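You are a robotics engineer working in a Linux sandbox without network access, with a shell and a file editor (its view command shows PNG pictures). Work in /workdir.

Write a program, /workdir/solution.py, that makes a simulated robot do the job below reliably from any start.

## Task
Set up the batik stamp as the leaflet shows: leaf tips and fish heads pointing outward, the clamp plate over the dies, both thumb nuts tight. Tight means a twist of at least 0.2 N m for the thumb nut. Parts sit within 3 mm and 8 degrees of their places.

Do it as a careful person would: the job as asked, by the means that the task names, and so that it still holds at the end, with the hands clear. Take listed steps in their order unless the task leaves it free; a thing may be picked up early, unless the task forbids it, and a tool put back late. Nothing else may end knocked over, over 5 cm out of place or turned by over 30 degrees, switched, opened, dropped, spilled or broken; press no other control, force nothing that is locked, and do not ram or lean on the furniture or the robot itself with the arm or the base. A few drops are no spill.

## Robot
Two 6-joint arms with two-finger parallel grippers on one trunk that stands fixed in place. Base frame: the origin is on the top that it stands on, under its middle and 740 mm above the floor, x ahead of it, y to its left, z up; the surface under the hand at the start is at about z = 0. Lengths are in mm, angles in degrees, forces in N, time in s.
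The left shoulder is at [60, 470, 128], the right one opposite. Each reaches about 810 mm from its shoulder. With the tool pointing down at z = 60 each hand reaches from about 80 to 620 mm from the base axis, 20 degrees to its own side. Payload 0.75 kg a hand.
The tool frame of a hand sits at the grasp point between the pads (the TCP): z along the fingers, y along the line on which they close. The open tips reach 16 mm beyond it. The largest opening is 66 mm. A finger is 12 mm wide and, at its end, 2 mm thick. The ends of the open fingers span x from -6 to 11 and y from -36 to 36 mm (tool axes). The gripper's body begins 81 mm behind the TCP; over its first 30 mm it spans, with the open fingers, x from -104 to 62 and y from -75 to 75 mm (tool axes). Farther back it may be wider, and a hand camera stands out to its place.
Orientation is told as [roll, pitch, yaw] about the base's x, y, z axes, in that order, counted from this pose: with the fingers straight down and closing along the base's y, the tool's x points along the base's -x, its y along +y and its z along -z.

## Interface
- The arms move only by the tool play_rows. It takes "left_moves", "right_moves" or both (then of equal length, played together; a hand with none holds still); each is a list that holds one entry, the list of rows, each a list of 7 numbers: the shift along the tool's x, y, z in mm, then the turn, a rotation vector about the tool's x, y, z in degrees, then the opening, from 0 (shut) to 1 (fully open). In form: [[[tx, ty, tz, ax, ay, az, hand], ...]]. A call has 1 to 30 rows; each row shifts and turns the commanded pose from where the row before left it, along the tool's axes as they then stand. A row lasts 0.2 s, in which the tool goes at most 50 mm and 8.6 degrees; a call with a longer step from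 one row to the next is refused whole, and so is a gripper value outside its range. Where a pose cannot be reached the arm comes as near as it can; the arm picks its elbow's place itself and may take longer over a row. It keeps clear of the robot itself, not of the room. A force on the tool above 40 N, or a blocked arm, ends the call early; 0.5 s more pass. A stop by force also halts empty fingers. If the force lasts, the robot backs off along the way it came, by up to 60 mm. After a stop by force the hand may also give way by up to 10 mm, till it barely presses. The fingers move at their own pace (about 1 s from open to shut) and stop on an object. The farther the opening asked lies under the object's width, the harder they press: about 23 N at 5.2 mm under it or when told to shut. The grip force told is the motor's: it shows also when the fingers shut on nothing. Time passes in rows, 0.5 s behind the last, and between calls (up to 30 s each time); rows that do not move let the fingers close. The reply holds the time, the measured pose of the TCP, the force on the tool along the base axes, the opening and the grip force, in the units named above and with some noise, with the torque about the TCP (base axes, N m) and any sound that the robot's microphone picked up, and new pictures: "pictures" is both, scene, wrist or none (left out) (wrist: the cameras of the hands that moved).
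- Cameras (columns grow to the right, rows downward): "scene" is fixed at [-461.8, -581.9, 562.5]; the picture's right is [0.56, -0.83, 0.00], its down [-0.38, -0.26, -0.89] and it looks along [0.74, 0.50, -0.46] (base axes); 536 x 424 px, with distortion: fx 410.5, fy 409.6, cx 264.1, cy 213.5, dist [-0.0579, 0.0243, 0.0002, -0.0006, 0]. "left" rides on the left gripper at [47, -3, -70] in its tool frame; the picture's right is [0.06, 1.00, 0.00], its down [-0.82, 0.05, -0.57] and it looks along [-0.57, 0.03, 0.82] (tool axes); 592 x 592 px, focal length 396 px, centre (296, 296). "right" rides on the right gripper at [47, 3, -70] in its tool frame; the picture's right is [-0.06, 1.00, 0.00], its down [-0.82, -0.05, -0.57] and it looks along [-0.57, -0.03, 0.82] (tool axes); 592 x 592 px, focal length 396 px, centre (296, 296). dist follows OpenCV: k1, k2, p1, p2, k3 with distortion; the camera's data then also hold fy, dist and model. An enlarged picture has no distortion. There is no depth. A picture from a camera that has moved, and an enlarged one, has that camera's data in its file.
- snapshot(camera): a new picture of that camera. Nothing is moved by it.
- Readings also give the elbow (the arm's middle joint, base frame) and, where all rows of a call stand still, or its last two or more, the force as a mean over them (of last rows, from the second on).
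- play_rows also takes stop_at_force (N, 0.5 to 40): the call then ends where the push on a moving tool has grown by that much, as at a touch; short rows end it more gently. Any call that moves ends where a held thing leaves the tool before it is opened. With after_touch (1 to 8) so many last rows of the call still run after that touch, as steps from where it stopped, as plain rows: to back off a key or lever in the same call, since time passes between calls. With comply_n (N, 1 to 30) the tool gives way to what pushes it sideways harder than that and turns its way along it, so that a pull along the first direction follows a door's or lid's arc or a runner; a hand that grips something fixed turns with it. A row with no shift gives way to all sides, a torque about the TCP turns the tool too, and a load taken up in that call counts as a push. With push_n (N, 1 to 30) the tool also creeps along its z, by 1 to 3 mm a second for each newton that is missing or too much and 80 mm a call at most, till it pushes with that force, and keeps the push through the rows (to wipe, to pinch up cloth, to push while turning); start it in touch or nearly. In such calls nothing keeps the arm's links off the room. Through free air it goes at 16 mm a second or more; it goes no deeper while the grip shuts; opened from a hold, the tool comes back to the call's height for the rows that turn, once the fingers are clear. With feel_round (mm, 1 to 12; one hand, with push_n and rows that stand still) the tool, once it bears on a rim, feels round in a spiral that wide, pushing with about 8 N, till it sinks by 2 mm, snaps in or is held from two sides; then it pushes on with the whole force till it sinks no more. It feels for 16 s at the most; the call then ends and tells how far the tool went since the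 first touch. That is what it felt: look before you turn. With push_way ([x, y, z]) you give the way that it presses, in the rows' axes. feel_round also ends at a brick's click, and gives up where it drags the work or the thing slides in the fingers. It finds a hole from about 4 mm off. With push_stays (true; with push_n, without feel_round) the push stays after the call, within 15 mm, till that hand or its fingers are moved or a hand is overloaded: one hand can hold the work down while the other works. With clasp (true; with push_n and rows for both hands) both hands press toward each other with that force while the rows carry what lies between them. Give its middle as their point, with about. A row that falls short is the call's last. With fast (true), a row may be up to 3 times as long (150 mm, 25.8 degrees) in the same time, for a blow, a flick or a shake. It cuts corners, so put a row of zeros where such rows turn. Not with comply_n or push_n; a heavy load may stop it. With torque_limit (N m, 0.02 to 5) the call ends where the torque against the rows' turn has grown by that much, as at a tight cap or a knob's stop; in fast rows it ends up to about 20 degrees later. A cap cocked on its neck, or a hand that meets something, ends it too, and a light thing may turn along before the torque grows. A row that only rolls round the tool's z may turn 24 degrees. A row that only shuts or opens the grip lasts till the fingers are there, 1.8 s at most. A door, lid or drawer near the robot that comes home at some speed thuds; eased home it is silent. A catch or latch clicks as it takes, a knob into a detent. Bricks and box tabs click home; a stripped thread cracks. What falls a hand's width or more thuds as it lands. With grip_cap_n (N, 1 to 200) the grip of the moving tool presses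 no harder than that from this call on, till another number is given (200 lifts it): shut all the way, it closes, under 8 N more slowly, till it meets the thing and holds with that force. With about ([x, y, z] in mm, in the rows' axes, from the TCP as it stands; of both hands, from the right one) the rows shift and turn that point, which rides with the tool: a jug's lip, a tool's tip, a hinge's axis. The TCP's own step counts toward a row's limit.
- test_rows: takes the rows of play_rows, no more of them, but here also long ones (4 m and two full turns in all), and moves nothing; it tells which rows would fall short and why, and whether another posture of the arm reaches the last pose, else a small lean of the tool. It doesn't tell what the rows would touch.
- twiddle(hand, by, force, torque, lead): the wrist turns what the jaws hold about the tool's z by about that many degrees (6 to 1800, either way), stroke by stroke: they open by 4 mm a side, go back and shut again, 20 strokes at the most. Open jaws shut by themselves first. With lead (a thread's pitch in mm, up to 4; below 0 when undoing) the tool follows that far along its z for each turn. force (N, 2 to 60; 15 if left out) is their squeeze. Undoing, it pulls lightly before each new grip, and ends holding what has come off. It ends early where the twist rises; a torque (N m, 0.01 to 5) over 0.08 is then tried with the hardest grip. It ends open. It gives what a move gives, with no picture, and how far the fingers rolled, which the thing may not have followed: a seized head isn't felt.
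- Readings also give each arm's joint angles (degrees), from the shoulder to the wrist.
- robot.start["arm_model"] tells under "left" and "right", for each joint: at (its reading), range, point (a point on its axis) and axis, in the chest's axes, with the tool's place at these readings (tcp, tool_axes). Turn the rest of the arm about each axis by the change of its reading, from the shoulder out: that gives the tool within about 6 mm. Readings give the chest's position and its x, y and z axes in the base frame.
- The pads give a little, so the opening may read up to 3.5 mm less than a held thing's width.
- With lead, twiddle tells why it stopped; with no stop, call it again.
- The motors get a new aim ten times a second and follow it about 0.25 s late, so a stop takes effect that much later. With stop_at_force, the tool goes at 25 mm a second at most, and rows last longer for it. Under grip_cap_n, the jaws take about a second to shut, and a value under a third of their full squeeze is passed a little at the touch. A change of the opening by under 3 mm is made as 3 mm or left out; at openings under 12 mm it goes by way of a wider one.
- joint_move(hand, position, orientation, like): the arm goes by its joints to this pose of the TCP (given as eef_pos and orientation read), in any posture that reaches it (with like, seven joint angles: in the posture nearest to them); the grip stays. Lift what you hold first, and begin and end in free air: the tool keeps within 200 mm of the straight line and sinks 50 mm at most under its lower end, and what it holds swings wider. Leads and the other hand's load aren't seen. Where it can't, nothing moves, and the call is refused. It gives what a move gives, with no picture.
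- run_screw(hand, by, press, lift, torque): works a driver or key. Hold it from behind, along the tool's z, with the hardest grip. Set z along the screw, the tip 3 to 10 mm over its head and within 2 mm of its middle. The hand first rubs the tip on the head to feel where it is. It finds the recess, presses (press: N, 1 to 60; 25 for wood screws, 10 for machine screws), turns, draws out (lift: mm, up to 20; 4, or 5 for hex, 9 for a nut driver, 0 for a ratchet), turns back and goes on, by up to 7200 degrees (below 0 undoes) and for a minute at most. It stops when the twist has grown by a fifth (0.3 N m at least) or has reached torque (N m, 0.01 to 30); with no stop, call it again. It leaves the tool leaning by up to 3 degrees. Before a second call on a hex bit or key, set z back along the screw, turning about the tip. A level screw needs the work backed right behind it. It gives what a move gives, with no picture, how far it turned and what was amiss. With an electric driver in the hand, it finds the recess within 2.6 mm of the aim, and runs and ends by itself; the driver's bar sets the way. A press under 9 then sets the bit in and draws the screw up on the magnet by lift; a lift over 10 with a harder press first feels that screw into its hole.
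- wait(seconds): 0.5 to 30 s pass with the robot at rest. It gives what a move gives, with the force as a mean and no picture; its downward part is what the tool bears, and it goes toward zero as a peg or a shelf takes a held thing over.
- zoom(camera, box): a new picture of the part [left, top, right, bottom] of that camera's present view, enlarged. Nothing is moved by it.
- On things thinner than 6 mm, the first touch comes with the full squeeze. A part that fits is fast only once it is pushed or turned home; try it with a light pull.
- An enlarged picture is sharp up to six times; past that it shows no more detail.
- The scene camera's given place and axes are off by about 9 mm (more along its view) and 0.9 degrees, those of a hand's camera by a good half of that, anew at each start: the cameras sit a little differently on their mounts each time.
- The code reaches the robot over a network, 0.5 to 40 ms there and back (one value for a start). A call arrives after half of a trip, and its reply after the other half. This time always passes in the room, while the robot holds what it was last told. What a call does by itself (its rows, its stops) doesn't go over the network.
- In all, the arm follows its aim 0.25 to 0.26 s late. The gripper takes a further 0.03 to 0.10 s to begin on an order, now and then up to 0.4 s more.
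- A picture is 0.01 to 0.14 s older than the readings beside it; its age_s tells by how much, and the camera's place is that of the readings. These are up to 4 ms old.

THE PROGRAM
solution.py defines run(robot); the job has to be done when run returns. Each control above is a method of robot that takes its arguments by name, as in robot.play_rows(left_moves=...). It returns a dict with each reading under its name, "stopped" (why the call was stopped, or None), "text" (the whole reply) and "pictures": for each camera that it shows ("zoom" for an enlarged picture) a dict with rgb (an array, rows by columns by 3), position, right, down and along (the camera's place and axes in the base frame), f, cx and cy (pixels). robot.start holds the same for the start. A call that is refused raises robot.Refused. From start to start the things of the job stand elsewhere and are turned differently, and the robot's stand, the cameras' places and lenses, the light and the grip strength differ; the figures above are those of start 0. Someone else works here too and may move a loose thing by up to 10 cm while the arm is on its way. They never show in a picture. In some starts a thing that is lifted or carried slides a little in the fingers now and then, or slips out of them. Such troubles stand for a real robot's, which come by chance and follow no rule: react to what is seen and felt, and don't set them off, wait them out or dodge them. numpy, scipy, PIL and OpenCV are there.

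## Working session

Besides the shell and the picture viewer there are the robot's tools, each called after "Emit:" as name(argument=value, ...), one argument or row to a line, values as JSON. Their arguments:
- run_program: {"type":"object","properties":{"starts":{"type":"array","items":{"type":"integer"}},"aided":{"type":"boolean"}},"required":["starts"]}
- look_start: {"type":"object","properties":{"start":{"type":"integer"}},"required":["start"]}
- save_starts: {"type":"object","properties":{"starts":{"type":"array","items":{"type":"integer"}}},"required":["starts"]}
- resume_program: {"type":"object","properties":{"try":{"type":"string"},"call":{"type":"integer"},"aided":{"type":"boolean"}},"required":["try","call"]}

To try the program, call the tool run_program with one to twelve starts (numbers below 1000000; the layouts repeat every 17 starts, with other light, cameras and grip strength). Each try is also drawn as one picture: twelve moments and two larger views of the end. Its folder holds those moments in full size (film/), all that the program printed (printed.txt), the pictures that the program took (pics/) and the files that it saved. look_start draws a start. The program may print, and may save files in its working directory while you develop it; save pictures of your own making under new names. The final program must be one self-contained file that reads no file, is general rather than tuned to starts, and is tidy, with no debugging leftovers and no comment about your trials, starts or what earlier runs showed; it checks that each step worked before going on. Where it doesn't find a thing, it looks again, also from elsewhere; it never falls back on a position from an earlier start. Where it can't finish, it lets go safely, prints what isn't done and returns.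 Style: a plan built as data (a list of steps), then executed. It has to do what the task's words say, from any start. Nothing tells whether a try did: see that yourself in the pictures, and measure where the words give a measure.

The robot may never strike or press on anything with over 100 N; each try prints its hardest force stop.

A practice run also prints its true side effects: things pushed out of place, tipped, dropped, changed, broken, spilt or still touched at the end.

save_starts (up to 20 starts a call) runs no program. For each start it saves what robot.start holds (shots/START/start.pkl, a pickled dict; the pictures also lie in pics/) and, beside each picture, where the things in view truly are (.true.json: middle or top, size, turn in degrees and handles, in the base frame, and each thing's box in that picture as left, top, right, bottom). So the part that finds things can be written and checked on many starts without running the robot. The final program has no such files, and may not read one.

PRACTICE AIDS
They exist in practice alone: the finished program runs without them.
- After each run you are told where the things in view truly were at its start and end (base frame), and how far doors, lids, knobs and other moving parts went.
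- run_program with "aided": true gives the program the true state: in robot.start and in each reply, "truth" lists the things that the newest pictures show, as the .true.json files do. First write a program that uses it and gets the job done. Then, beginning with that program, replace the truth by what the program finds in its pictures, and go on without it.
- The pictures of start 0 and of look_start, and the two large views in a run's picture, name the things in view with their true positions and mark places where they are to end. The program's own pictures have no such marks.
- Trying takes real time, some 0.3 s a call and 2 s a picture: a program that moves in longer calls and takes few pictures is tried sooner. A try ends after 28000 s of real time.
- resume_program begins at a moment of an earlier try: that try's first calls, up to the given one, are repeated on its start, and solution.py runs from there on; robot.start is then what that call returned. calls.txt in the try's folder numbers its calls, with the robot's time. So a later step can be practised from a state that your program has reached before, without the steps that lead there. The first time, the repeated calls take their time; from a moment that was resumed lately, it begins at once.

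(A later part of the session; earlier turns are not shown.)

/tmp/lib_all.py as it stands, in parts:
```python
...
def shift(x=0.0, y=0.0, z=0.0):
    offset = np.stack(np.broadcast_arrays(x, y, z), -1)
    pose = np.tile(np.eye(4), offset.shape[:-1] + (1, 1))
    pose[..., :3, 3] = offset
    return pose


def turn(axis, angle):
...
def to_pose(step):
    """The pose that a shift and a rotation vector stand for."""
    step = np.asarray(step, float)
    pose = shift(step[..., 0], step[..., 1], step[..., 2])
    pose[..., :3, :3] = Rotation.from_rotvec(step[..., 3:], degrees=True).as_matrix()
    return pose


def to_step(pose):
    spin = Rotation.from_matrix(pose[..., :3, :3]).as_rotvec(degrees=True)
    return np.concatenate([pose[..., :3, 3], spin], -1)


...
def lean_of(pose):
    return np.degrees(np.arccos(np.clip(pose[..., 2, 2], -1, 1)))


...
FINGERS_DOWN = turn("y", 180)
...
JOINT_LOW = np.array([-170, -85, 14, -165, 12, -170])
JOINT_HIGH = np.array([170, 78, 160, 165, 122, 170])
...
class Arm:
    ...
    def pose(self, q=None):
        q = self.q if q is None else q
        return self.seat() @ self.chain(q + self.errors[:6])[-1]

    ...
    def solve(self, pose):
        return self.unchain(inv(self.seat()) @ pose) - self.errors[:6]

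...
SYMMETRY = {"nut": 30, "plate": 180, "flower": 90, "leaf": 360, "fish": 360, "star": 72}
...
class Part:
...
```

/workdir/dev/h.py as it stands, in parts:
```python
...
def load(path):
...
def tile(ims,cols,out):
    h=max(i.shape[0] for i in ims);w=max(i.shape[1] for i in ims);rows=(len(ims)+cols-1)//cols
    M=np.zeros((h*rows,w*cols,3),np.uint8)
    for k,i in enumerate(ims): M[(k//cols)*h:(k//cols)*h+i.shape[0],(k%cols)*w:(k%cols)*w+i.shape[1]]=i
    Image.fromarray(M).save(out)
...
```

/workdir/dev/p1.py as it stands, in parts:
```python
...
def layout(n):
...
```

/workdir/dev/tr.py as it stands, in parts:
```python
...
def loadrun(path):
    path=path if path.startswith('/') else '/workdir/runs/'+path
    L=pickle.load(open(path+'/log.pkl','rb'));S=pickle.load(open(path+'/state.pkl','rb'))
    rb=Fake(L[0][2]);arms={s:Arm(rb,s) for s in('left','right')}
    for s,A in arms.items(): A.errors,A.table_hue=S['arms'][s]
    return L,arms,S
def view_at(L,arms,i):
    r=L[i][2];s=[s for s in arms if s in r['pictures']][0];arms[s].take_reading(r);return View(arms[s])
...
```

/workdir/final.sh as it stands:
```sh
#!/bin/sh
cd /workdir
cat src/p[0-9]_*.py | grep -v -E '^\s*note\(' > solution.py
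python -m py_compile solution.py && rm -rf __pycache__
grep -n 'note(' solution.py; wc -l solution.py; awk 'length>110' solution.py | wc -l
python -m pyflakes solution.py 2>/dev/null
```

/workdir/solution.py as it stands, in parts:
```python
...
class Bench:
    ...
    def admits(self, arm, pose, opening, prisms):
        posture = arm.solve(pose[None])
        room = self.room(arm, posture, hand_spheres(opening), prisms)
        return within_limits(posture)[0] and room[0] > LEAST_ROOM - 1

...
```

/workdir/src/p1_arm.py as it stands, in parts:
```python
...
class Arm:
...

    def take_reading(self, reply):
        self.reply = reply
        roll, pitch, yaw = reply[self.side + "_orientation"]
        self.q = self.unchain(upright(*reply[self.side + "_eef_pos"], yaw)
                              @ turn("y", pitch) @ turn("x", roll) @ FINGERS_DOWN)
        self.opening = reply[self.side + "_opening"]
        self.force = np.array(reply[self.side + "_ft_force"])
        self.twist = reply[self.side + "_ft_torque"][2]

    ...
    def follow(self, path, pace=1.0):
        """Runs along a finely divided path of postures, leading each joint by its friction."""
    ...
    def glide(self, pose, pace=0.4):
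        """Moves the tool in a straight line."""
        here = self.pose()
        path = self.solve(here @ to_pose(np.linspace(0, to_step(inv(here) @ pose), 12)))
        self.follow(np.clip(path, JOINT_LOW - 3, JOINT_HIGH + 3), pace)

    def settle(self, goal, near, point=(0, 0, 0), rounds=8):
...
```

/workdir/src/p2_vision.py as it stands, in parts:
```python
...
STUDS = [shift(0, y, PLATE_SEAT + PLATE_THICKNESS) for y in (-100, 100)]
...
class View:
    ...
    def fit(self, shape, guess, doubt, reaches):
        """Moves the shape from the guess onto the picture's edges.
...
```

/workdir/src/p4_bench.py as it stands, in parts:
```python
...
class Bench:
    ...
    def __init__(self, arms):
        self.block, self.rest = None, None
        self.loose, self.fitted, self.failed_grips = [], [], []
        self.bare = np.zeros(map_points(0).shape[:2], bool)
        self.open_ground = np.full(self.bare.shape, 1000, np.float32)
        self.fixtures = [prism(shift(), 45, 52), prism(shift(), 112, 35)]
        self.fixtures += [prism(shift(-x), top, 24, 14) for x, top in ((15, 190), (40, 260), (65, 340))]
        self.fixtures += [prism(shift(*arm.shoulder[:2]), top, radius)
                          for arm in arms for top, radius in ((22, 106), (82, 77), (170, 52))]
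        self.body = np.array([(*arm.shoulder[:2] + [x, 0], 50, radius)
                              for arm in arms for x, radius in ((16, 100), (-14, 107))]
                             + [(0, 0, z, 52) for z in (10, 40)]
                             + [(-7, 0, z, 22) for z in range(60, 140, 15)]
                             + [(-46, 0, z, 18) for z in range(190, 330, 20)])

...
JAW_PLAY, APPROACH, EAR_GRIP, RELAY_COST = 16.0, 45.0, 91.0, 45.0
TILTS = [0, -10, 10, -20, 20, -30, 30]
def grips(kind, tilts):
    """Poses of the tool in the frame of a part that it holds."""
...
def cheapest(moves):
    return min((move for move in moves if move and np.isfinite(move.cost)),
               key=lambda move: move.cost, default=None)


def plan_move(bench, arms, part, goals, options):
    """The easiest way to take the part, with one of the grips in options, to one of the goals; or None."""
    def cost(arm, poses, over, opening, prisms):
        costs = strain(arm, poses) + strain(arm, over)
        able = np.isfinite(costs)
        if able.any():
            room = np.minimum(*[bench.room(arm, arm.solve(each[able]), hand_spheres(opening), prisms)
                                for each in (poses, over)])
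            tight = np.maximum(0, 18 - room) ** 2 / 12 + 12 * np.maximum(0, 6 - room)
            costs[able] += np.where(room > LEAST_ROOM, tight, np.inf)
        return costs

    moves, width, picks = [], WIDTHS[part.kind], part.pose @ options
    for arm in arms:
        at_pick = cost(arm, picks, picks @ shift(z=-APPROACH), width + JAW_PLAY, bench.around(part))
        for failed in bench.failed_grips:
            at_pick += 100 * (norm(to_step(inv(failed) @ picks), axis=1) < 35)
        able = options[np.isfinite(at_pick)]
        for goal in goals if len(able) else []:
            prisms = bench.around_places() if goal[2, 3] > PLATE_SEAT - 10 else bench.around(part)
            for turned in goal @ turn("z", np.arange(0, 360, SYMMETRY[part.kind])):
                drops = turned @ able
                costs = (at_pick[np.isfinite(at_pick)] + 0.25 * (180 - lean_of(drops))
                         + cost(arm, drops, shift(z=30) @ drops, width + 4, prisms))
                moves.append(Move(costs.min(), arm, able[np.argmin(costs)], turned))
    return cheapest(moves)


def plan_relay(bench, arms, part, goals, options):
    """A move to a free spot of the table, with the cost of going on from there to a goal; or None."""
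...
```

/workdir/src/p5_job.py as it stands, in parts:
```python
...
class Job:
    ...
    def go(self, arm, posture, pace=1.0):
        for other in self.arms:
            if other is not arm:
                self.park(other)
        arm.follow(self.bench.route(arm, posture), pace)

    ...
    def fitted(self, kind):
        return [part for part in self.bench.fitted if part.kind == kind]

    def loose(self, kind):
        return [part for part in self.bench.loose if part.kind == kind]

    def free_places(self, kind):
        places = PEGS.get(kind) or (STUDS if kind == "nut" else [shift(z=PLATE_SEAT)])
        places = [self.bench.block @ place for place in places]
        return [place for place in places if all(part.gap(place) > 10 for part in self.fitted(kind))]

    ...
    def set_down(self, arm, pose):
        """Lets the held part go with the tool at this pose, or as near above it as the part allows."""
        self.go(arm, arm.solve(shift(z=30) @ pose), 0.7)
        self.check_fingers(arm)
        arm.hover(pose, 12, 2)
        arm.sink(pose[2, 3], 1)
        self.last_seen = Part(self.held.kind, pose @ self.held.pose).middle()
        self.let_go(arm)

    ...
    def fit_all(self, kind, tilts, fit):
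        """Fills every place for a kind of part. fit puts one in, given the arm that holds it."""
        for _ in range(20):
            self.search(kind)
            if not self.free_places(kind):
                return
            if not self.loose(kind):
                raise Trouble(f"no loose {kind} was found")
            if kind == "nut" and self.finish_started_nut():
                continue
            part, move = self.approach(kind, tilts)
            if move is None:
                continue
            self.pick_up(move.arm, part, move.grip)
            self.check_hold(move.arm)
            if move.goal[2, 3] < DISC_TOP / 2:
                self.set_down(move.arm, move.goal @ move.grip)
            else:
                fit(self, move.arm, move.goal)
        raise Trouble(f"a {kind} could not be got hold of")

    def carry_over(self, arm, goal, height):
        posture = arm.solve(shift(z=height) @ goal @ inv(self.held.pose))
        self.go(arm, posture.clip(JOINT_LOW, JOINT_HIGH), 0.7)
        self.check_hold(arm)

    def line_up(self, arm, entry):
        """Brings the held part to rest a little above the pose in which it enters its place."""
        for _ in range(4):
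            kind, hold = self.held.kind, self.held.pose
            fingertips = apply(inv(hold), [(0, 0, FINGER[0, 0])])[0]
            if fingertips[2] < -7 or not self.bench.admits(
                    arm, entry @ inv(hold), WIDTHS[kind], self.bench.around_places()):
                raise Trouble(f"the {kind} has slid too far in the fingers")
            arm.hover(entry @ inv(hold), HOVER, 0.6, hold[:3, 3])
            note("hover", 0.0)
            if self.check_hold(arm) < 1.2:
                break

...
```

Emit:
run_program(
  starts=[61,62,63,64,65,66],
)

```text
start 61: the program ran to its end; ended at 916 s after 451 calls; force stops 0; side effects: none; picture: runs/040_start61/film.png
truly, at the start (base frame, mm): flower die middle [374.0, 331.0, 14.0], turned -47.0 degrees; leaf die middle [85.0, 300.0, 14.0], turned 102.0 degrees; fish die middle [191.0, 157.0, 14.0], turned 18.0 degrees; leaf die middle [408.0, -136.0, 14.0], turned -103.0 degrees; fish die middle [468.0, -46.0, 14.0], turned 131.0 degrees; leaf die middle [459.0, 150.0, 14.0], turned -94.0 degrees; fish die middle [125.0, -64.0, 14.0], turned -9.0 degrees; clamp plate middle [370.0, -404.0, 15.0], turned -81.0 degrees; thumb nut middle [171.0, -394.0, 7.0], turned -120.0 degrees; thumb nut middle [233.0, -278.0, 7.0], turned 113.0 degrees; stamp block middle [275.0, -100.0, 45.0], turned -90.0 degrees; star die middle [302.0, 94.0, 14.0], turned -50.0 degrees; star die middle [300.0, 236.0, 14.0], turned -80.0 degrees; leaflet middle [636.0, -118.0, 133.0], turned -94.0 degrees; plate rest middle [370.0, -404.0, 6.0], turned -81.0 degrees
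truly, at the end (base frame, mm): flower die middle [275.0, -100.0, 79.0], turned -1.0 degrees; leaf die middle [249.0, -55.0, 79.0], turned 29.0 degrees; fish die middle [301.0, -56.0, 79.0], turned -31.0 degrees; leaf die middle [248.0, -145.0, 79.0], turned 149.0 degrees; fish die middle [223.0, -100.0, 79.0], turned 89.0 degrees; leaf die middle [327.0, -101.0, 79.0], turned -91.0 degrees; fish die middle [300.0, -146.0, 79.0], turned -151.0 degrees; clamp plate middle [275.0, -101.0, 72.0], turned -91.0 degrees; thumb nut middle [274.0, -200.0, 82.0], turned -146.0 degrees; thumb nut middle [276.0, 0.0, 82.0], turned -26.0 degrees; plate rest middle [370.0, -404.0, 6.0], turned -81.0 degrees; star die middle [300.0, 236.0, 14.0], turned -80.0 degrees; stamp block middle [275.0, -100.0, 45.0], turned -91.0 degrees; star die middle [302.0, 94.0, 14.0], turned -50.0 degrees
Trouble with the step 'fit and tighten the thumb nuts': the right arm was stopped: stopped in row 8 (right hand): the held thing left the tool; the commanded pose is now the measured one.
The stamp is set up.

start 62: the program ran to its end; ended at 809 s after 413 calls; force stops 0; side effects: none; picture: runs/040_start62/film.png
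truly, at the start (base frame, mm): flower die middle [393.0, -110.0, 14.0], turned 111.0 degrees; leaf die middle [345.0, 271.0, 14.0], turned 51.0 degrees; fish die middle [90.0, -97.0, 14.0], turned -57.0 degrees; fish die middle [152.0, 147.0, 14.0], turned 79.0 degrees; leaf die middle [347.0, 150.0, 14.0], turned -13.0 degrees; fish die middle [179.0, 285.0, 14.0], turned 45.0 degrees; clamp plate middle [297.0, -387.0, 15.0], turned -107.0 degrees; thumb nut middle [133.0, -215.0, 7.0], turned -131.0 degrees; thumb nut middle [59.0, -349.0, 7.0], turned 31.0 degrees; stamp block middle [225.0, -50.0, 45.0], turned -90.0 degrees; star die middle [252.0, 144.0, 14.0], turned -50.0 degrees; leaflet middle [548.0, -50.0, 133.0], turned -91.0 degrees; star die middle [250.0, 286.0, 14.0], turned -80.0 degrees; plate rest middle [297.0, -387.0, 6.0], turned -107.0 degrees
truly, at the end (base frame, mm): flower die middle [225.0, -51.0, 79.0], turned 90.0 degrees; leaf die middle [199.0, -6.0, 79.0], turned 30.0 degrees; fish die middle [250.0, -96.0, 79.0], turned -150.0 degrees; fish die middle [173.0, -50.0, 79.0], turned 89.0 degrees; leaf die middle [198.0, -95.0, 79.0], turned 150.0 degrees; fish die middle [251.0, -6.0, 79.0], turned -30.0 degrees; clamp plate middle [224.0, -51.0, 72.0], turned -90.0 degrees; thumb nut middle [225.0, 50.0, 82.0], turned -146.0 degrees; plate rest middle [297.0, -388.0, 6.0], turned -107.0 degrees; star die middle [250.0, 286.0, 14.0], turned -80.0 degrees; star die middle [252.0, 144.0, 14.0], turned -50.0 degrees; stamp block middle [225.0, -50.0, 45.0], turned -90.0 degrees
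The stamp is set up.

start 63: the program ran to its end; ended at 801 s after 398 calls; force stops 0; side effects: none; picture: runs/040_start63/film.png
truly, at the start (base frame, mm): flower die middle [310.0, 339.0, 14.0], turned -115.0 degrees; leaf die middle [142.0, 308.0, 14.0], turned 131.0 degrees; fish die middle [419.0, -13.0, 14.0], turned -56.0 degrees; leaf die middle [422.0, -105.0, 14.0], turned -60.0 degrees; fish die middle [475.0, 112.0, 14.0], turned -113.0 degrees; leaf die middle [132.0, 63.0, 14.0], turned -115.0 degrees; fish die middle [220.0, 251.0, 14.0], turned -68.0 degrees; clamp plate middle [347.0, -436.0, 15.0], turned -84.0 degrees; thumb nut middle [423.0, -196.0, 7.0], turned -144.0 degrees; thumb nut middle [130.0, -345.0, 7.0], turned -17.0 degrees; stamp block middle [275.0, -100.0, 45.0], turned -90.0 degrees; star die middle [300.0, 236.0, 14.0], turned -80.0 degrees; star die middle [302.0, 94.0, 14.0], turned -50.0 degrees; leaflet middle [616.0, -227.0, 133.0], turned -74.0 degrees
truly, at the end (base frame, mm): flower die middle [275.0, -100.0, 79.0], turned -91.0 degrees; leaf die middle [249.0, -55.0, 79.0], turned 30.0 degrees; fish die middle [301.0, -145.0, 79.0], turned -151.0 degrees; leaf die middle [249.0, -145.0, 79.0], turned 149.0 degrees; fish die middle [223.0, -99.0, 79.0], turned 89.0 degrees; leaf die middle [327.0, -100.0, 79.0], turned -90.0 degrees; fish die middle [301.0, -55.0, 79.0], turned -30.0 degrees; clamp plate middle [275.0, -100.0, 72.0], turned -91.0 degrees; thumb nut middle [276.0, 0.0, 82.0], turned -176.0 degrees; thumb nut middle [274.0, -200.0, 82.0], turned -59.0 degrees; plate rest middle [347.0, -436.0, 6.0], turned -84.0 degrees; star die middle [300.0, 236.0, 14.0],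 turned -80.0 degrees; stamp block middle [275.0, -100.0, 45.0], turned -90.0 degrees; leaflet middle [616.0, -227.0, 133.0], turned -74.0 degrees
The stamp is set up.

start 64: the program ran to its end; ended at 865 s after 425 calls; force stops 0; side effects: none; picture: runs/040_start64/film.png
truly, at the start (base frame, mm): flower die middle [324.0, 225.0, 14.0], turned 22.0 degrees; leaf die middle [326.0, 130.0, 14.0], turned 52.0 degrees; fish die middle [312.0, 436.0, 14.0], turned -118.0 degrees; leaf die middle [-75.0, 316.0, 14.0], turned -177.0 degrees; fish die middle [235.0, 405.0, 14.0], turned 108.0 degrees; leaf die middle [69.0, 199.0, 14.0], turned 35.0 degrees; fish die middle [328.0, -19.0, 14.0], turned 166.0 degrees; clamp plate middle [271.0, -272.0, 15.0], turned -80.0 degrees; thumb nut middle [16.0, -238.0, 7.0], turned 25.0 degrees; thumb nut middle [43.0, -305.0, 7.0], turned 40.0 degrees; star die middle [200.0, 336.0, 14.0], turned -80.0 degrees; plate rest middle [271.0, -272.0, 6.0], turned -80.0 degrees; star die middle [202.0, 194.0, 14.0], turned -50.0 degrees
truly, at the end (base frame, mm): flower die middle [175.0, 0.0, 79.0], turned -1.0 degrees; leaf die middle [149.0, -44.0, 79.0], turned 150.0 degrees; fish die middle [201.0, 45.0, 79.0], turned -30.0 degrees; leaf die middle [227.0, 0.0, 79.0], turned -90.0 degrees; fish die middle [123.0, 1.0, 79.0], turned 89.0 degrees; leaf die middle [149.0, 46.0, 79.0], turned 30.0 degrees; fish die middle [201.0, -45.0, 79.0], turned -151.0 degrees; clamp plate middle [175.0, 0.0, 72.0], turned -91.0 degrees; thumb nut middle [176.0, 100.0, 82.0], turned 29.0 degrees; thumb nut middle [174.0, -100.0, 82.0], turned 3.0 degrees; star die middle [200.0, 336.0, 14.0], turned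 -80.0 degrees; plate rest middle [271.0, -272.0, 6.0], turned -80.0 degrees; star die middle [202.0, 194.0, 14.0], turned -50.0 degrees
The stamp is set up.

start 65: the program ran to its end; ended at 1430 s after 811 calls; force stops 3, the hardest at 40 N; side effects: none; picture: runs/040_start65/film.png
truly, at the start (base frame, mm): flower die middle [508.0, 304.0, 14.0], turned -97.0 degrees; leaf die middle [486.0, 231.0, 14.0], turned 117.0 degrees; fish die middle [407.0, 47.0, 14.0], turned 33.0 degrees; leaf die middle [116.0, 198.0, 14.0], turned -99.0 degrees; fish die middle [426.0, -96.0, 14.0], turned 64.0 degrees; leaf die middle [187.0, 108.0, 14.0], turned -88.0 degrees; fish die middle [397.0, 191.0, 14.0], turned 172.0 degrees; clamp plate middle [378.0, -345.0, 15.0], turned -77.0 degrees; thumb nut middle [33.0, -194.0, 7.0], turned -143.0 degrees; thumb nut middle [95.0, -164.0, 7.0], turned -35.0 degrees; stamp block middle [275.0, -50.0, 45.0], turned -90.0 degrees; star die middle [302.0, 144.0, 14.0], turned -50.0 degrees; star die middle [300.0, 286.0, 14.0], turned -80.0 degrees; plate rest middle [378.0, -345.0, 6.0], turned -77.0 degrees; leaflet middle [633.0, -63.0, 133.0], turned -85.0 degrees
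truly, at the end (base frame, mm): flower die middle [275.0, -50.0, 79.0], turned -91.0 degrees; leaf die middle [249.0, -5.0, 79.0], turned 29.0 degrees; fish die middle [302.0, -5.0, 79.0], turned -31.0 degrees; leaf die middle [248.0, -95.0, 79.0], turned 149.0 degrees; fish die middle [300.0, -95.0, 79.0], turned -151.0 degrees; leaf die middle [327.0, -50.0, 79.0], turned -91.0 degrees; fish die middle [223.0, -49.0, 79.0], turned 89.0 degrees; clamp plate middle [275.0, -50.0, 72.0], turned -91.0 degrees; thumb nut middle [274.0, -150.0, 82.0], turned -176.0 degrees; thumb nut middle [276.0, 50.0, 82.0], turned -57.0 degrees; plate rest middle [377.0, -345.0, 6.0], turned -77.0 degrees; star die middle [302.0, 144.0, 14.0], turned -50.0 degrees; stamp block middle [275.0, -50.0, 45.0], turned -91.0 degrees
Trouble with the step 'fit and tighten the thumb nuts': something is in the way of the right hand.
Trouble with the step 'fit and tighten the thumb nuts': the right arm was stopped: stopped in row 4 (right hand): the force on the tool passed its limit at 40 N (the readings are from after the stop); the commanded pose is now the measured one.
Trouble with the step 'fit and tighten the thumb nuts': something is in the way of the right hand.
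Trouble with the step 'fit and tighten the thumb nuts': the right arm was stopped: stopped in row 11 (right hand): the force on the tool passed its limit at 40 N (the readings are from after the stop); the commanded pose is now the measured one.
Trouble with the step 'fit and tighten the thumb nuts': something is in the way of the right hand.
Trouble with the step 'fit and tighten the thumb nuts': something is in the way of the right hand.
Trouble with the step 'fit and tighten the thumb nuts': the right arm was stopped: stopped in row 4 (right hand): the force on the tool passed its limit at 40 N (the readings are from after the stop); the commanded pose is now the measured one.
Trouble with the step 'fit and tighten the thumb nuts': the nut has left the fingers.
The stamp is set up.

start 66: the program ran to its end; ended at 808 s after 421 calls; force stops 0; side effects: none; picture: runs/040_start66/film.png
truly, at the start (base frame, mm): leaf die middle [350.0, 207.0, 14.0], turned -40.0 degrees; fish die middle [362.0, 92.0, 14.0], turned 158.0 degrees; leaf die middle [372.0, -57.0, 14.0], turned 72.0 degrees; fish die middle [404.0, 286.0, 14.0], turned -159.0 degrees; leaf die middle [245.0, 411.0, 14.0], turned -129.0 degrees; fish die middle [381.0, 6.0, 14.0], turned 90.0 degrees; clamp plate middle [324.0, -370.0, 15.0], turned -113.0 degrees; thumb nut middle [360.0, -156.0, 7.0], turned -29.0 degrees; thumb nut middle [86.0, -142.0, 7.0], turned -122.0 degrees; stamp block middle [225.0, -50.0, 45.0], turned -90.0 degrees; star die middle [250.0, 286.0, 14.0], turned -80.0 degrees; star die middle [252.0, 144.0, 14.0], turned -50.0 degrees; leaflet middle [572.0, 40.0, 133.0], turned -89.0 degrees; plate rest middle [324.0, -370.0, 6.0],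 turned -113.0 degrees
truly, at the end (base frame, mm): flower die middle [225.0, -50.0, 79.0], turned -90.0 degrees; leaf die middle [277.0, -51.0, 79.0], turned -91.0 degrees; fish die middle [173.0, -50.0, 79.0], turned 90.0 degrees; leaf die middle [199.0, -95.0, 79.0], turned 150.0 degrees; fish die middle [251.0, -6.0, 79.0], turned -31.0 degrees; leaf die middle [199.0, -5.0, 79.0], turned 29.0 degrees; fish die middle [251.0, -95.0, 79.0], turned -151.0 degrees; clamp plate middle [225.0, -51.0, 72.0], turned -90.0 degrees; thumb nut middle [224.0, -150.0, 82.0], turned -56.0 degrees; thumb nut middle [226.0, 50.0, 82.0], turned -85.0 degrees; plate rest middle [324.0, -370.0, 6.0], turned -113.0 degrees; star die middle [250.0, 286.0, 14.0], turned -80.0 degrees; star die middle [252.0, 144.0, 14.0], turned -50.0 degrees; stamp block middle [225.0, -50.0, 45.0], turned -91.0 degrees
The stamp is set up.
```

```bash
cd /workdir/runs/040_start65; python - <<'E'
import glob,json,os
for f in sorted(glob.glob('pics/*.json')):
    n=int(os.path.basename(f)[:3])
    if n>280:
        d=json.load(open(f));print(os.path.basename(f)[:5],[round(x) for x in d['position']],end='; ')
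E
```

```text
281_r [297, -133, 204]; 283_r [412, -499, 131]; 290_r [411, -494, 126]; 293_r [273, -196, 209]; 296_r [272, -197, 167]; 299_r [272, -196, 156]; 302_r [273, -194, 145]; 305_r [272, -194, 184]; 307_r [-17, -200, 131]; 315_r [-16, -206, 127]; 316_r [-16, -206, 128]; 318_r [223, -158, 224]; 319_r [223, -158, 224]; 322_r [223, -157, 179]; 325_r [225, -155, 167]; 363_r [259, -97, 204]; 366_r [42, -170, 132]; 374_r [44, -166, 126]; 375_r [44, -166, 126]; 377_r [220, 30, 172]; 378_r [220, 30, 171]; 391_r [56, -136, 180]; 393_r [88, -204, 180]; 395_r [132, -139, 182]; 397_r [43, -164, 132]; 404_r [44, -168, 126]; 405_r [44, -168, 126]; 407_r [219, 30, 172]; 408_r [219, 30, 172]; 423_r [54, -133, 179]; 425_r [87, -202, 181]; 427_r [132, -138, 181]; 429_r [44, -168, 133]; 437_r [45, -168, 125]; 438_r [45, -168, 125]; 440_r [220, 30, 171]; 442_r [220, 30, 171]; 453_r [54, -135, 181]; 455_r [88, -203, 181]; 457_r [131, -138, 184]; 459_r [42, -167, 132]; 468_r [43, -168, 125]; 469_r [43, -168, 125]; 471_r [218, 31, 171]; 472_r [218, 31, 171]; 485_r [53, -133, 181]; 488_r [87, -201, 181]; 490_r [131, -137, 183]; 492_r [42, -169, 133]; 500_r [43, -167, 125]; 501_r [43, -167, 125]; 503_r [218, 35, 178]; 504_r [218, 35, 178]; 517_r [51, -134, 181]; 519_r [86, -202, 180]; 521_r [129, -138, 182]; 523_r [42, -168, 133]; 531_r [42, -169, 126]; 532_r [42, -169, 126]; 535_r [219, 30, 174]; 536_r [219, 30, 174]; 551_r [51, -134, 178]; 553_r [85, -202, 177]; 555_r [127, -136, 180]; 557_r [40, -165, 135]; 565_r [40, -168, 126]; 566_r [40, -168, 126]; 568_r [221, 28, 173]; 569_r [221, 28, 173]; 582_r [49, -132, 177]; 584_r [84, -199, 178]; 586_r [127, -134, 179]; 589_r [41, -168, 133]; 595_r [41, -169, 126]; 596_r [41, -169, 126]; 598_r [220, 30, 174]; 599_r [220, 30, 174]; 609_r [213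, 42, 176]; 613_r [186, 36, 146]; 616_r [187, 38, 137]; 619_r [187, 38, 137]; 621_r [186, 38, 136]; 631_r [186, 35, 143]; 635_r [186, 36, 132]; 818_l [317, 53, 237]; 820_l [253, 96, 242]; 822_l [248, 18, 236]; 872_l [313, 92, 207]; 
```

```bash
cd /workdir/dev && python - <<'E'
from h import *
import glob
ims=[]
for n in (375,378,391,408,599,609,613,621,635,818,820,872):
    im=np.array(Image.open(glob.glob('/workdir/runs/040_start65/pics/%d_*.png'%n)[0]).convert('RGB').resize((330,330)));cv2.putText(im,str(n),(2,16),0,.6,(255,0,0),2);ims.append(im)
tile(ims,4,'/tmp/a.png')
E
```

```text
(no output)
```

View /tmp/a.png

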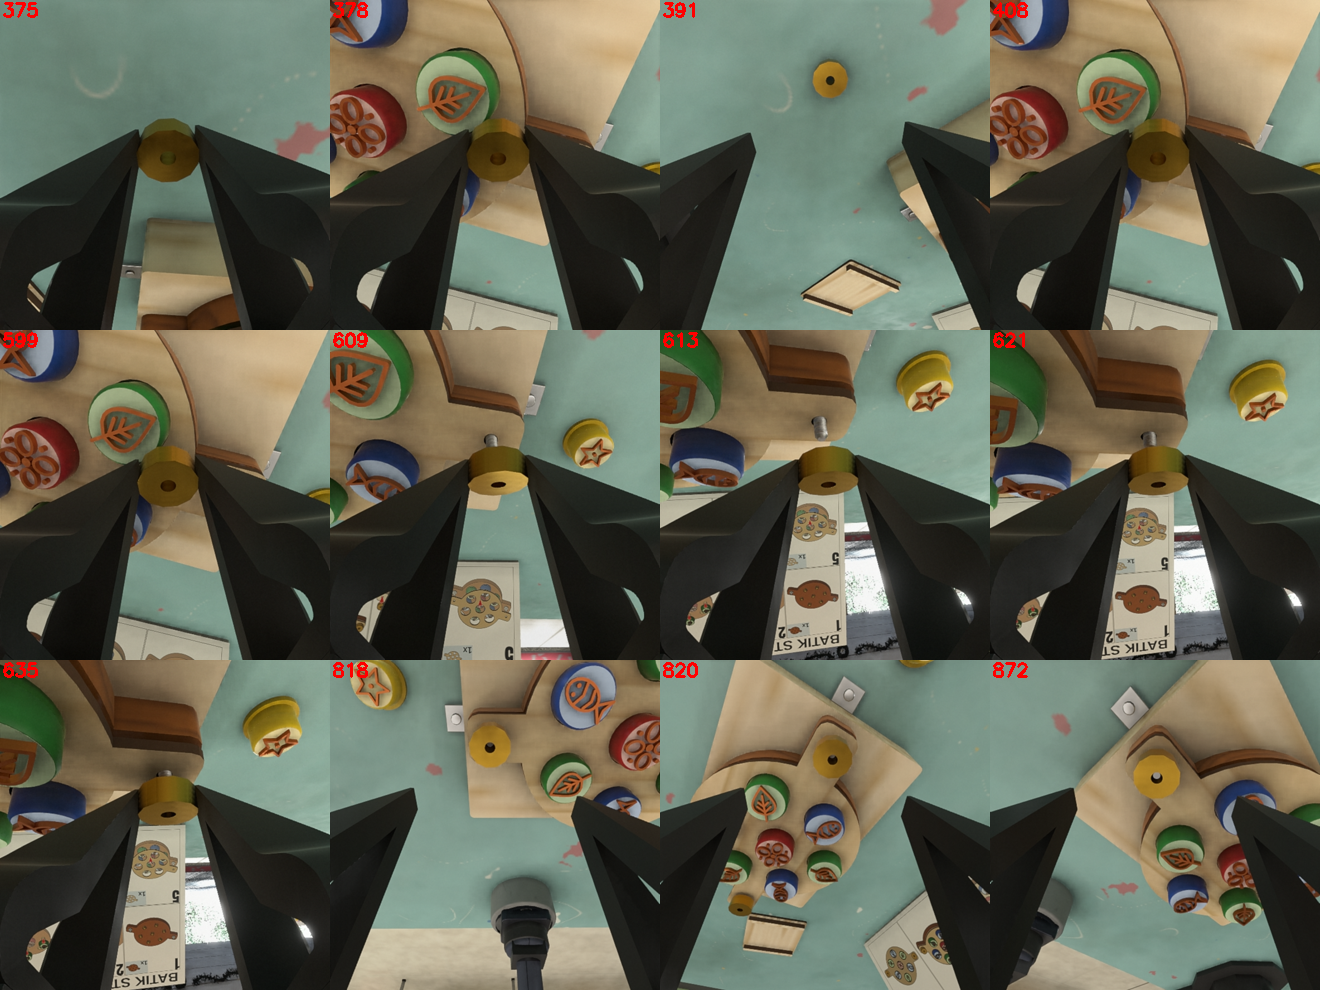

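```bash
cd /workdir/dev && python - <<'E'
from tr import *
L,arms,S=loadrun('039_start48');A=arms['right'];print(A.links,A.arm if 0 else '')
g=max(S['block']@np.array(STUDS),key=lambda g:g[1,3])
for h in (10,30,42,62):
    P=shift(z=h+20)@g@FINGERS_DOWN;q=A.solve(P);c=q.clip(JOINT_LOW,JOINT_HIGH)
    n=q+max(JOINT_LOW[2]-q[2],0)*np.array([0,-.5,1,0,-.5,0])
    print(h,q.round(1),'clipped miss',(A.pose(c)-P)[:3,3].round(0),'eased miss',(A.pose(n)-P)[:3,3].round(0),lean_of(A.pose(n)).round(1))
E
cat p2.py | head -40; grep -n "clip(JOINT\|np.clip(path" ../src/p*.py
```

```text
[305.81 300.03 199.75] 
10 [68.9 60.4 25.1 -2.6 93.9 68.5] clipped miss [-0. -0.  0.] eased miss [-0. -0.  0.] 180.0
30 [69.  61.6 18.9 -2.6 98.8 68.5] clipped miss [-0. -0.  0.] eased miss [-0. -0.  0.] 180.0
42 [ 69.   63.2  13.6  -2.6 102.6  68.5] clipped miss [-0. -1. -2.] eased miss [-0. -0. -0.] 180.0
62 [ 69.   68.3  -0.4  -2.7 111.4  68.5] clipped miss [-13. -30. -67.] eased miss [-3. -7. -2.] 180.0
from p1 import *
LIB.note=lambda *a:None
for n in range(17):
    arms,b=layout(n);t=time.time();out=[]
    if b.block is None: continue
    J=Job.__new__(Job);J.arms=arms;J.bench=b
    for kind in ['flower','leaf','fish','plate','nut']:
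        for p in sorted([p for p in b.loose if p.kind==kind],key=lambda p:-abs(p.pose[1,3]-b.block[1,3])):
            goals=J.free_places(kind);tl=grips(kind,[0] if kind=='nut' else TILTS)
            m=plan_move(b,arms,p,goals,tl);pre=''
            if m is None or m.cost>RELAY_COST:
                r=cheapest([m,plan_relay(b,arms,p,goals,tl)])
                if r is None: out.append('%s(%d,%d):NONE'%(kind,*p.pose[:2,3]));b.loose.remove(p);b.fitted.append(Part(kind,goals[0]));continue
                if r is not m:
                    pre='[%s(%d,%d)%s%d/%d>(%d,%d)]'%(m and int(m.cost),*p.pose[:2,3],r.arm.side[0].upper(),r.cost,round(180-lean_of(r.grip)),*r.goal[:2,3]);p.pose=r.goal
                    m=plan_move(b,arms,p,goals,tl)
            b.loose.remove(p)
            out.append(pre+'%s%s%d/%d'%(kind[:2],m.arm.side[0].upper(),m.cost,round(180-lean_of(m.grip))))
            b.fitted.append(Part(kind,m.goal))
    print(n,b.block[:2,3],' '.join(out),round(time.time()-t,1))
../src/p1_arm.py:114:        way = np.clip(path[-1] - path[-min(6, len(path))], -1, 1)
../src/p1_arm.py:132:        self.follow(np.clip(path, JOINT_LOW - 3, JOINT_HIGH + 3), pace)
../src/p5_job.py:309:        self.go(arm, posture.clip(JOINT_LOW, JOINT_HIGH), 0.7)
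```

```bash
cd /workdir && python - <<'E'
def sub(p,a,b,n=1):
    s=open(p).read();assert s.count(a)==n,(p,a,s.count(a));open(p,'w').write(s.replace(a,b))
sub('src/p1_arm.py','''    def take_reading(self''','''    def nearest(self, pose):
        """Like solve, but toward a pose that is too far away the arm only stretches as far as it may."""
        q = self.solve(pose)
        q = q + np.maximum(JOINT_LOW[2] - q[..., 2:3], 0) * [0, -0.5, 1, 0, -0.5, 0]
        return np.clip(q, JOINT_LOW - 3, JOINT_HIGH + 3)

    def take_reading(self''')
sub('src/p1_arm.py','''        path = self.solve(here @ to_pose(np.linspace(0, to_step(inv(here) @ pose), 12)))
        self.follow(np.clip(path, JOINT_LOW - 3, JOINT_HIGH + 3), pace)
''','''        self.follow(self.nearest(here @ to_pose(np.linspace(0, to_step(inv(here) @ pose), 12))), pace)
''')
sub('src/p5_job.py','''        posture = arm.solve(shift(z=height) @ goal @ inv(self.held.pose))
        self.go(arm, posture.clip(JOINT_LOW, JOINT_HIGH), 0.7)
''','''        self.go(arm, arm.nearest(shift(z=height) @ goal @ inv(self.held.pose)), 0.7)
''')
sub('src/p5_job.py','self.go(arm, arm.solve(shift(z=30) @ pose), 0.7)','self.go(arm, arm.nearest(shift(z=30) @ pose), 0.7)')
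sub('src/p5_job.py','''            else:
                fit(self, move.arm, move.goal)
''','''            else:
                self.bench.tried_moves.append(move)
                fit(self, move.arm, move.goal)
''')
sub('src/p4_bench.py','self.loose, self.fitted, self.failed_grips = [], [], []','self.loose, self.fitted, self.failed_grips, self.tried_moves = [], [], [], []')
sub('src/p4_bench.py','''            for turned in goal @ turn("z", np.arange(0, 360, SYMMETRY[part.kind])):
                drops = turned @ able
                costs = (at_pick[np.isfinite(at_pick)] + 0.25 * (180 - lean_of(drops))
''','''            tries = sum(move.arm is arm and norm((move.goal - goal)[:3, 3]) < 1 for move in bench.tried_moves)
            for turned in goal @ turn("z", np.arange(0, 360, SYMMETRY[part.kind])):
                drops = turned @ able
                costs = (at_pick[np.isfinite(at_pick)] + 25 * tries + 0.25 * (180 - lean_of(drops))
''')
E
./final.sh; cd dev; python - <<'E'
from p1 import *
LIB.note=lambda *a:None
import pickle
m=pickle.load(open('/workdir/shots/3/start.pkl','rb'))['arm_model']['left'];print(m['range'])
for n in range(17):
    arms,b=layout(n);out=[]
    if b.block is None: continue
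    J=Job.__new__(Job);J.arms=arms;J.bench=b
    def chk(tag,A,P):
        e=(A.pose(A.nearest(P))-P)[:3,3]
        if norm(e)>1: out.append('%s %s'%(tag,e.round(0)))
    for kind in ['flower','leaf','fish','plate','nut']:
        for p in sorted([p for p in b.loose if p.kind==kind],key=lambda p:-abs(p.pose[1,3]-b.block[1,3])):
            goals=J.free_places(kind);tl=grips(kind,[0] if kind=='nut' else TILTS)
            m=plan_move(b,arms,p,goals,tl)
            if m is None or m.cost>RELAY_COST:
                r=cheapest([m,plan_relay(b,arms,p,goals,tl)])
                if r is not m:
                    chk('rlift',r.arm,shift(z=15)@p.pose@r.grip@shift(z=-25));chk('rgo',r.arm,shift(z=45)@r.goal@r.grip)
                    p.pose=r.goal;m=plan_move(b,arms,p,goals,tl)
            chk(kind+' lift',m.arm,shift(z=15)@p.pose@m.grip@shift(z=-25));chk(kind+' back',m.arm,shift(z=45)@p.pose@m.grip)
            chk(kind+' over',m.arm,shift(z={'nut':62,'plate':65}.get(kind,45))@m.goal@m.grip)
            q=m.arm.solve(m.goal@m.grip)
            if q[2]<32: out.append('%s elbow %d'%(kind,q[2]))
            b.loose.remove(p);b.fitted.append(Part(kind,m.goal))
    print(n,b.block[:2,3],*out)
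E
```

```text
1573 solution.py
0
[[-175.0, 175.0], [-104.0, 70.0], [0.0, 0.0], [2.0, 178.0], [-175.0, 175.0], [-105.0, 126.0], [-175.0, 175.0]]
0 [ 275. -100.] fish back [-3. -3. -0.]
1 [225. -50.]
2 [275.   0.]
3 [ 175. -100.]
4 [ 275. -100.]
5 [175.   0.]
6 [275.   0.]
7 [ 225. -100.]
8 [ 175. -100.]
9 [ 275. -100.]
10 [ 275. -100.]
11 [225. -50.]
12 [ 275. -100.] fish elbow 31
13 [175.   0.]
14 [275. -50.] nut over [-2. -5. -2.] nut elbow 28
15 [225. -50.]
16 [ 275. -100.]
```

```bash
cd /workdir/dev && python - <<'E'
from tr import *
import glob
for p in sorted(glob.glob('/workdir/runs/03[59]*/log.pkl')):
    L,arms,S=loadrun(p[:-8]);Q=[];R=[]
    for n,k,r in L[1:]:
        if isinstance(r,str): continue
        for s,A in arms.items(): A.take_reading(r);Q.append(A.q);R.append(r[s+'_joint angles'])
    Q=np.array(Q);R=np.array(R);print(p[14:25],Q.min(0).round(),Q.max(0).round(),R.max(0)[1],L[0][2]['arm_model']['right']['range'][1]);del L
E
grep -h SHORT ../runs/03*/notes.txt | cut -c1-200 | head
```

```text
035_start43 [ -82.  -14.   16.  -44.   38. -150.] [ 86.  67. 136.  32. 116. 150.] 56.1 [-104.0, 70.0]
035_start49 [ -78.  -20.   24.  -23.   37. -150.] [ 86.  59. 144.  15. 113. 156.] 47.7 [-104.0, 70.0]
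035_start50 [ -87.  -14.   18.  -24.   20. -150.] [ 97.  63. 133.  31. 108. 150.] 52.1 [-104.0, 70.0]
035_start52 [ -92.  -14.   27.  -23.   24. -150.] [ 91.  61. 136.  21. 116. 150.] 49.8 [-104.0, 70.0]
039_start37 [ -94.  -24.   25.  -58.   41. -150.] [ 91.  63. 130.  24. 109. 150.] 51.3 [-104.0, 70.0]
039_start41 [ -76.  -19.   28.  -21.   24. -150.] [ 90.  61. 139.  26. 103. 151.] 49.5 [-104.0, 70.0]
039_start42 [-101.  -20.   27.  -52.   23. -151.] [ 90.  61. 141.  69. 106. 159.] 49.9 [-104.0, 70.0]
039_start45 [ -91.  -29.   27.  -22.   40. -151.] [ 98.  54. 142.  31. 113. 150.] 42.7 [-104.0, 70.0]
039_start48 [ -95.  -14.   25.  -70.   38. -150.] [103.  65. 127.  26. 108. 150.] 54.2 [-104.0, 70.0]
208 SHORT out of reach, approached as far as the arm can: row 1 (row 1: the arm would meet the robot's body; short by 8.0 mm and 1.0 degrees)
209 SHORT out of reach, approached as far as the arm can: row 1 (row 1: the arm would meet the robot's body; short by 37.0 mm and 4.0 degrees)
210 SHORT out of reach, approached as far as the arm can: row 1 (row 1: the arm would meet the robot's body; short by 36.0 mm and 3.0 degrees)
211 SHORT out of reach, approached as far as the arm can: row 1 (row 1: the arm would meet the robot's body; short by 35.0 mm and 3.0 degrees)
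212 SHORT out of reach, approached as far as the arm can: row 1 (row 1: the arm would meet the robot's body; short by 35.0 mm and 3.0 degrees)
213 SHORT out of reach, approached as far as the arm can: row 1 (row 1: the arm would meet the robot's body; short by 37.0 mm and 3.0 degrees)
214 SHORT out of reach, approached as far as the arm can: row 1 (row 1: the arm would meet the robot's body; short by 34.0 mm and 3.0 degrees)
```

```bash
cd /workdir/dev && python - <<'E'
from tr import *
import glob,re
out=[]
for p in sorted(glob.glob('/workdir/runs/03[459]*/log.pkl')):
    L,arms,S=loadrun(p[:-8]);N=open(p[:-8]+'/notes.txt').read().split('\n');last=None
    for l in N:
        m=re.match(r'(\d+) hold nut \S+ \[[^\]]*\] \[([^\]]*)\]',l)
        if m: last=(int(m.group(1)),np.array(m.group(2).split(),float))
        if ' stroke ' in l and last:
            v=view_at(L,arms,last[0]);out.append('%s/%.1f'%(last[1].round(1),180-lean_of(v.arm.pose())));last=None
    del L
print(*out)
E
```

```text
[-0.4 -1.1 19.1]/0.9 [-1.2 -0.1 18.5]/1.0 [-0.   0.2 19.8]/0.3 [-0.3  1.4 19.7]/0.2 [-0.6  0.1 19.1]/0.6 [ 0.5  0.1 20.6]/1.0 [-0.4  1.  19.5]/0.8 [ 0.5 -0.8 19.2]/0.6 [ 0.5  0.7 20.4]/0.4 [-0.6  1.  18.1]/0.5 [-0.1 -1.  19.2]/0.3 [ 0.4 -1.2 20.4]/0.5 [-0.4  0.5 19.4]/0.5 [-0.  -0.3 21.2]/0.5 [-0.3  0.8 19. ]/0.9 [-0.5 -0.7 18.3]/0.5 [-0.6 -0.5 18.7]/0.3 [-0.6 -0.3 20. ]/0.5 [ 0.4  1.2 20.1]/0.5 [ 0.8  1.1 19.7]/0.4 [ 0.3 -1.  20.4]/0.4 [ 0.1 -0.8 18.4]/0.4 [-0.9  1.  18.6]/1.0 [ 0.1  0.6 19.3]/0.3 [-0.2  0.8 19.1]/2.2 [ 1.  -0.2 19.2]/0.3 [ 0.3 -0.6 19.9]/0.3 [-0.8 -0.6 20.2]/2.0 [ 0.4 -1.3 20.3]/1.4 [-0.7 -0.6 20.6]/0.3 [-1.8  1.  18.5]/0.7 [-0.4  1.4 19. ]/0.8 [-0.5  1.2 18.3]/0.4 [-0.2 -0.9 17.5]/0.6
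```

```bash
cd /workdir && python - <<'E'
def sub(p,a,b,n=1):
    s=open(p).read();assert s.count(a)==n,(p,a,s.count(a));open(p,'w').write(s.replace(a,b))
sub('src/p5_job.py','''            if fingertips[2] < -7 or not self.bench.admits(
''','''            off_axis = kind == "nut" and (lean_of(hold) < 174 or norm(hold[:2, 3]) > 3.5)
            if off_axis or fingertips[2] < -7 or not self.bench.admits(
''')
E
./final.sh; cp solution.py /tmp/final_v3.py; cat > dev/judge.py <<'E'
"""Checks the printed end truth of a run_program reply pasted into a file."""
E
rm dev/judge.py
```

```text
1574 solution.py
0
```

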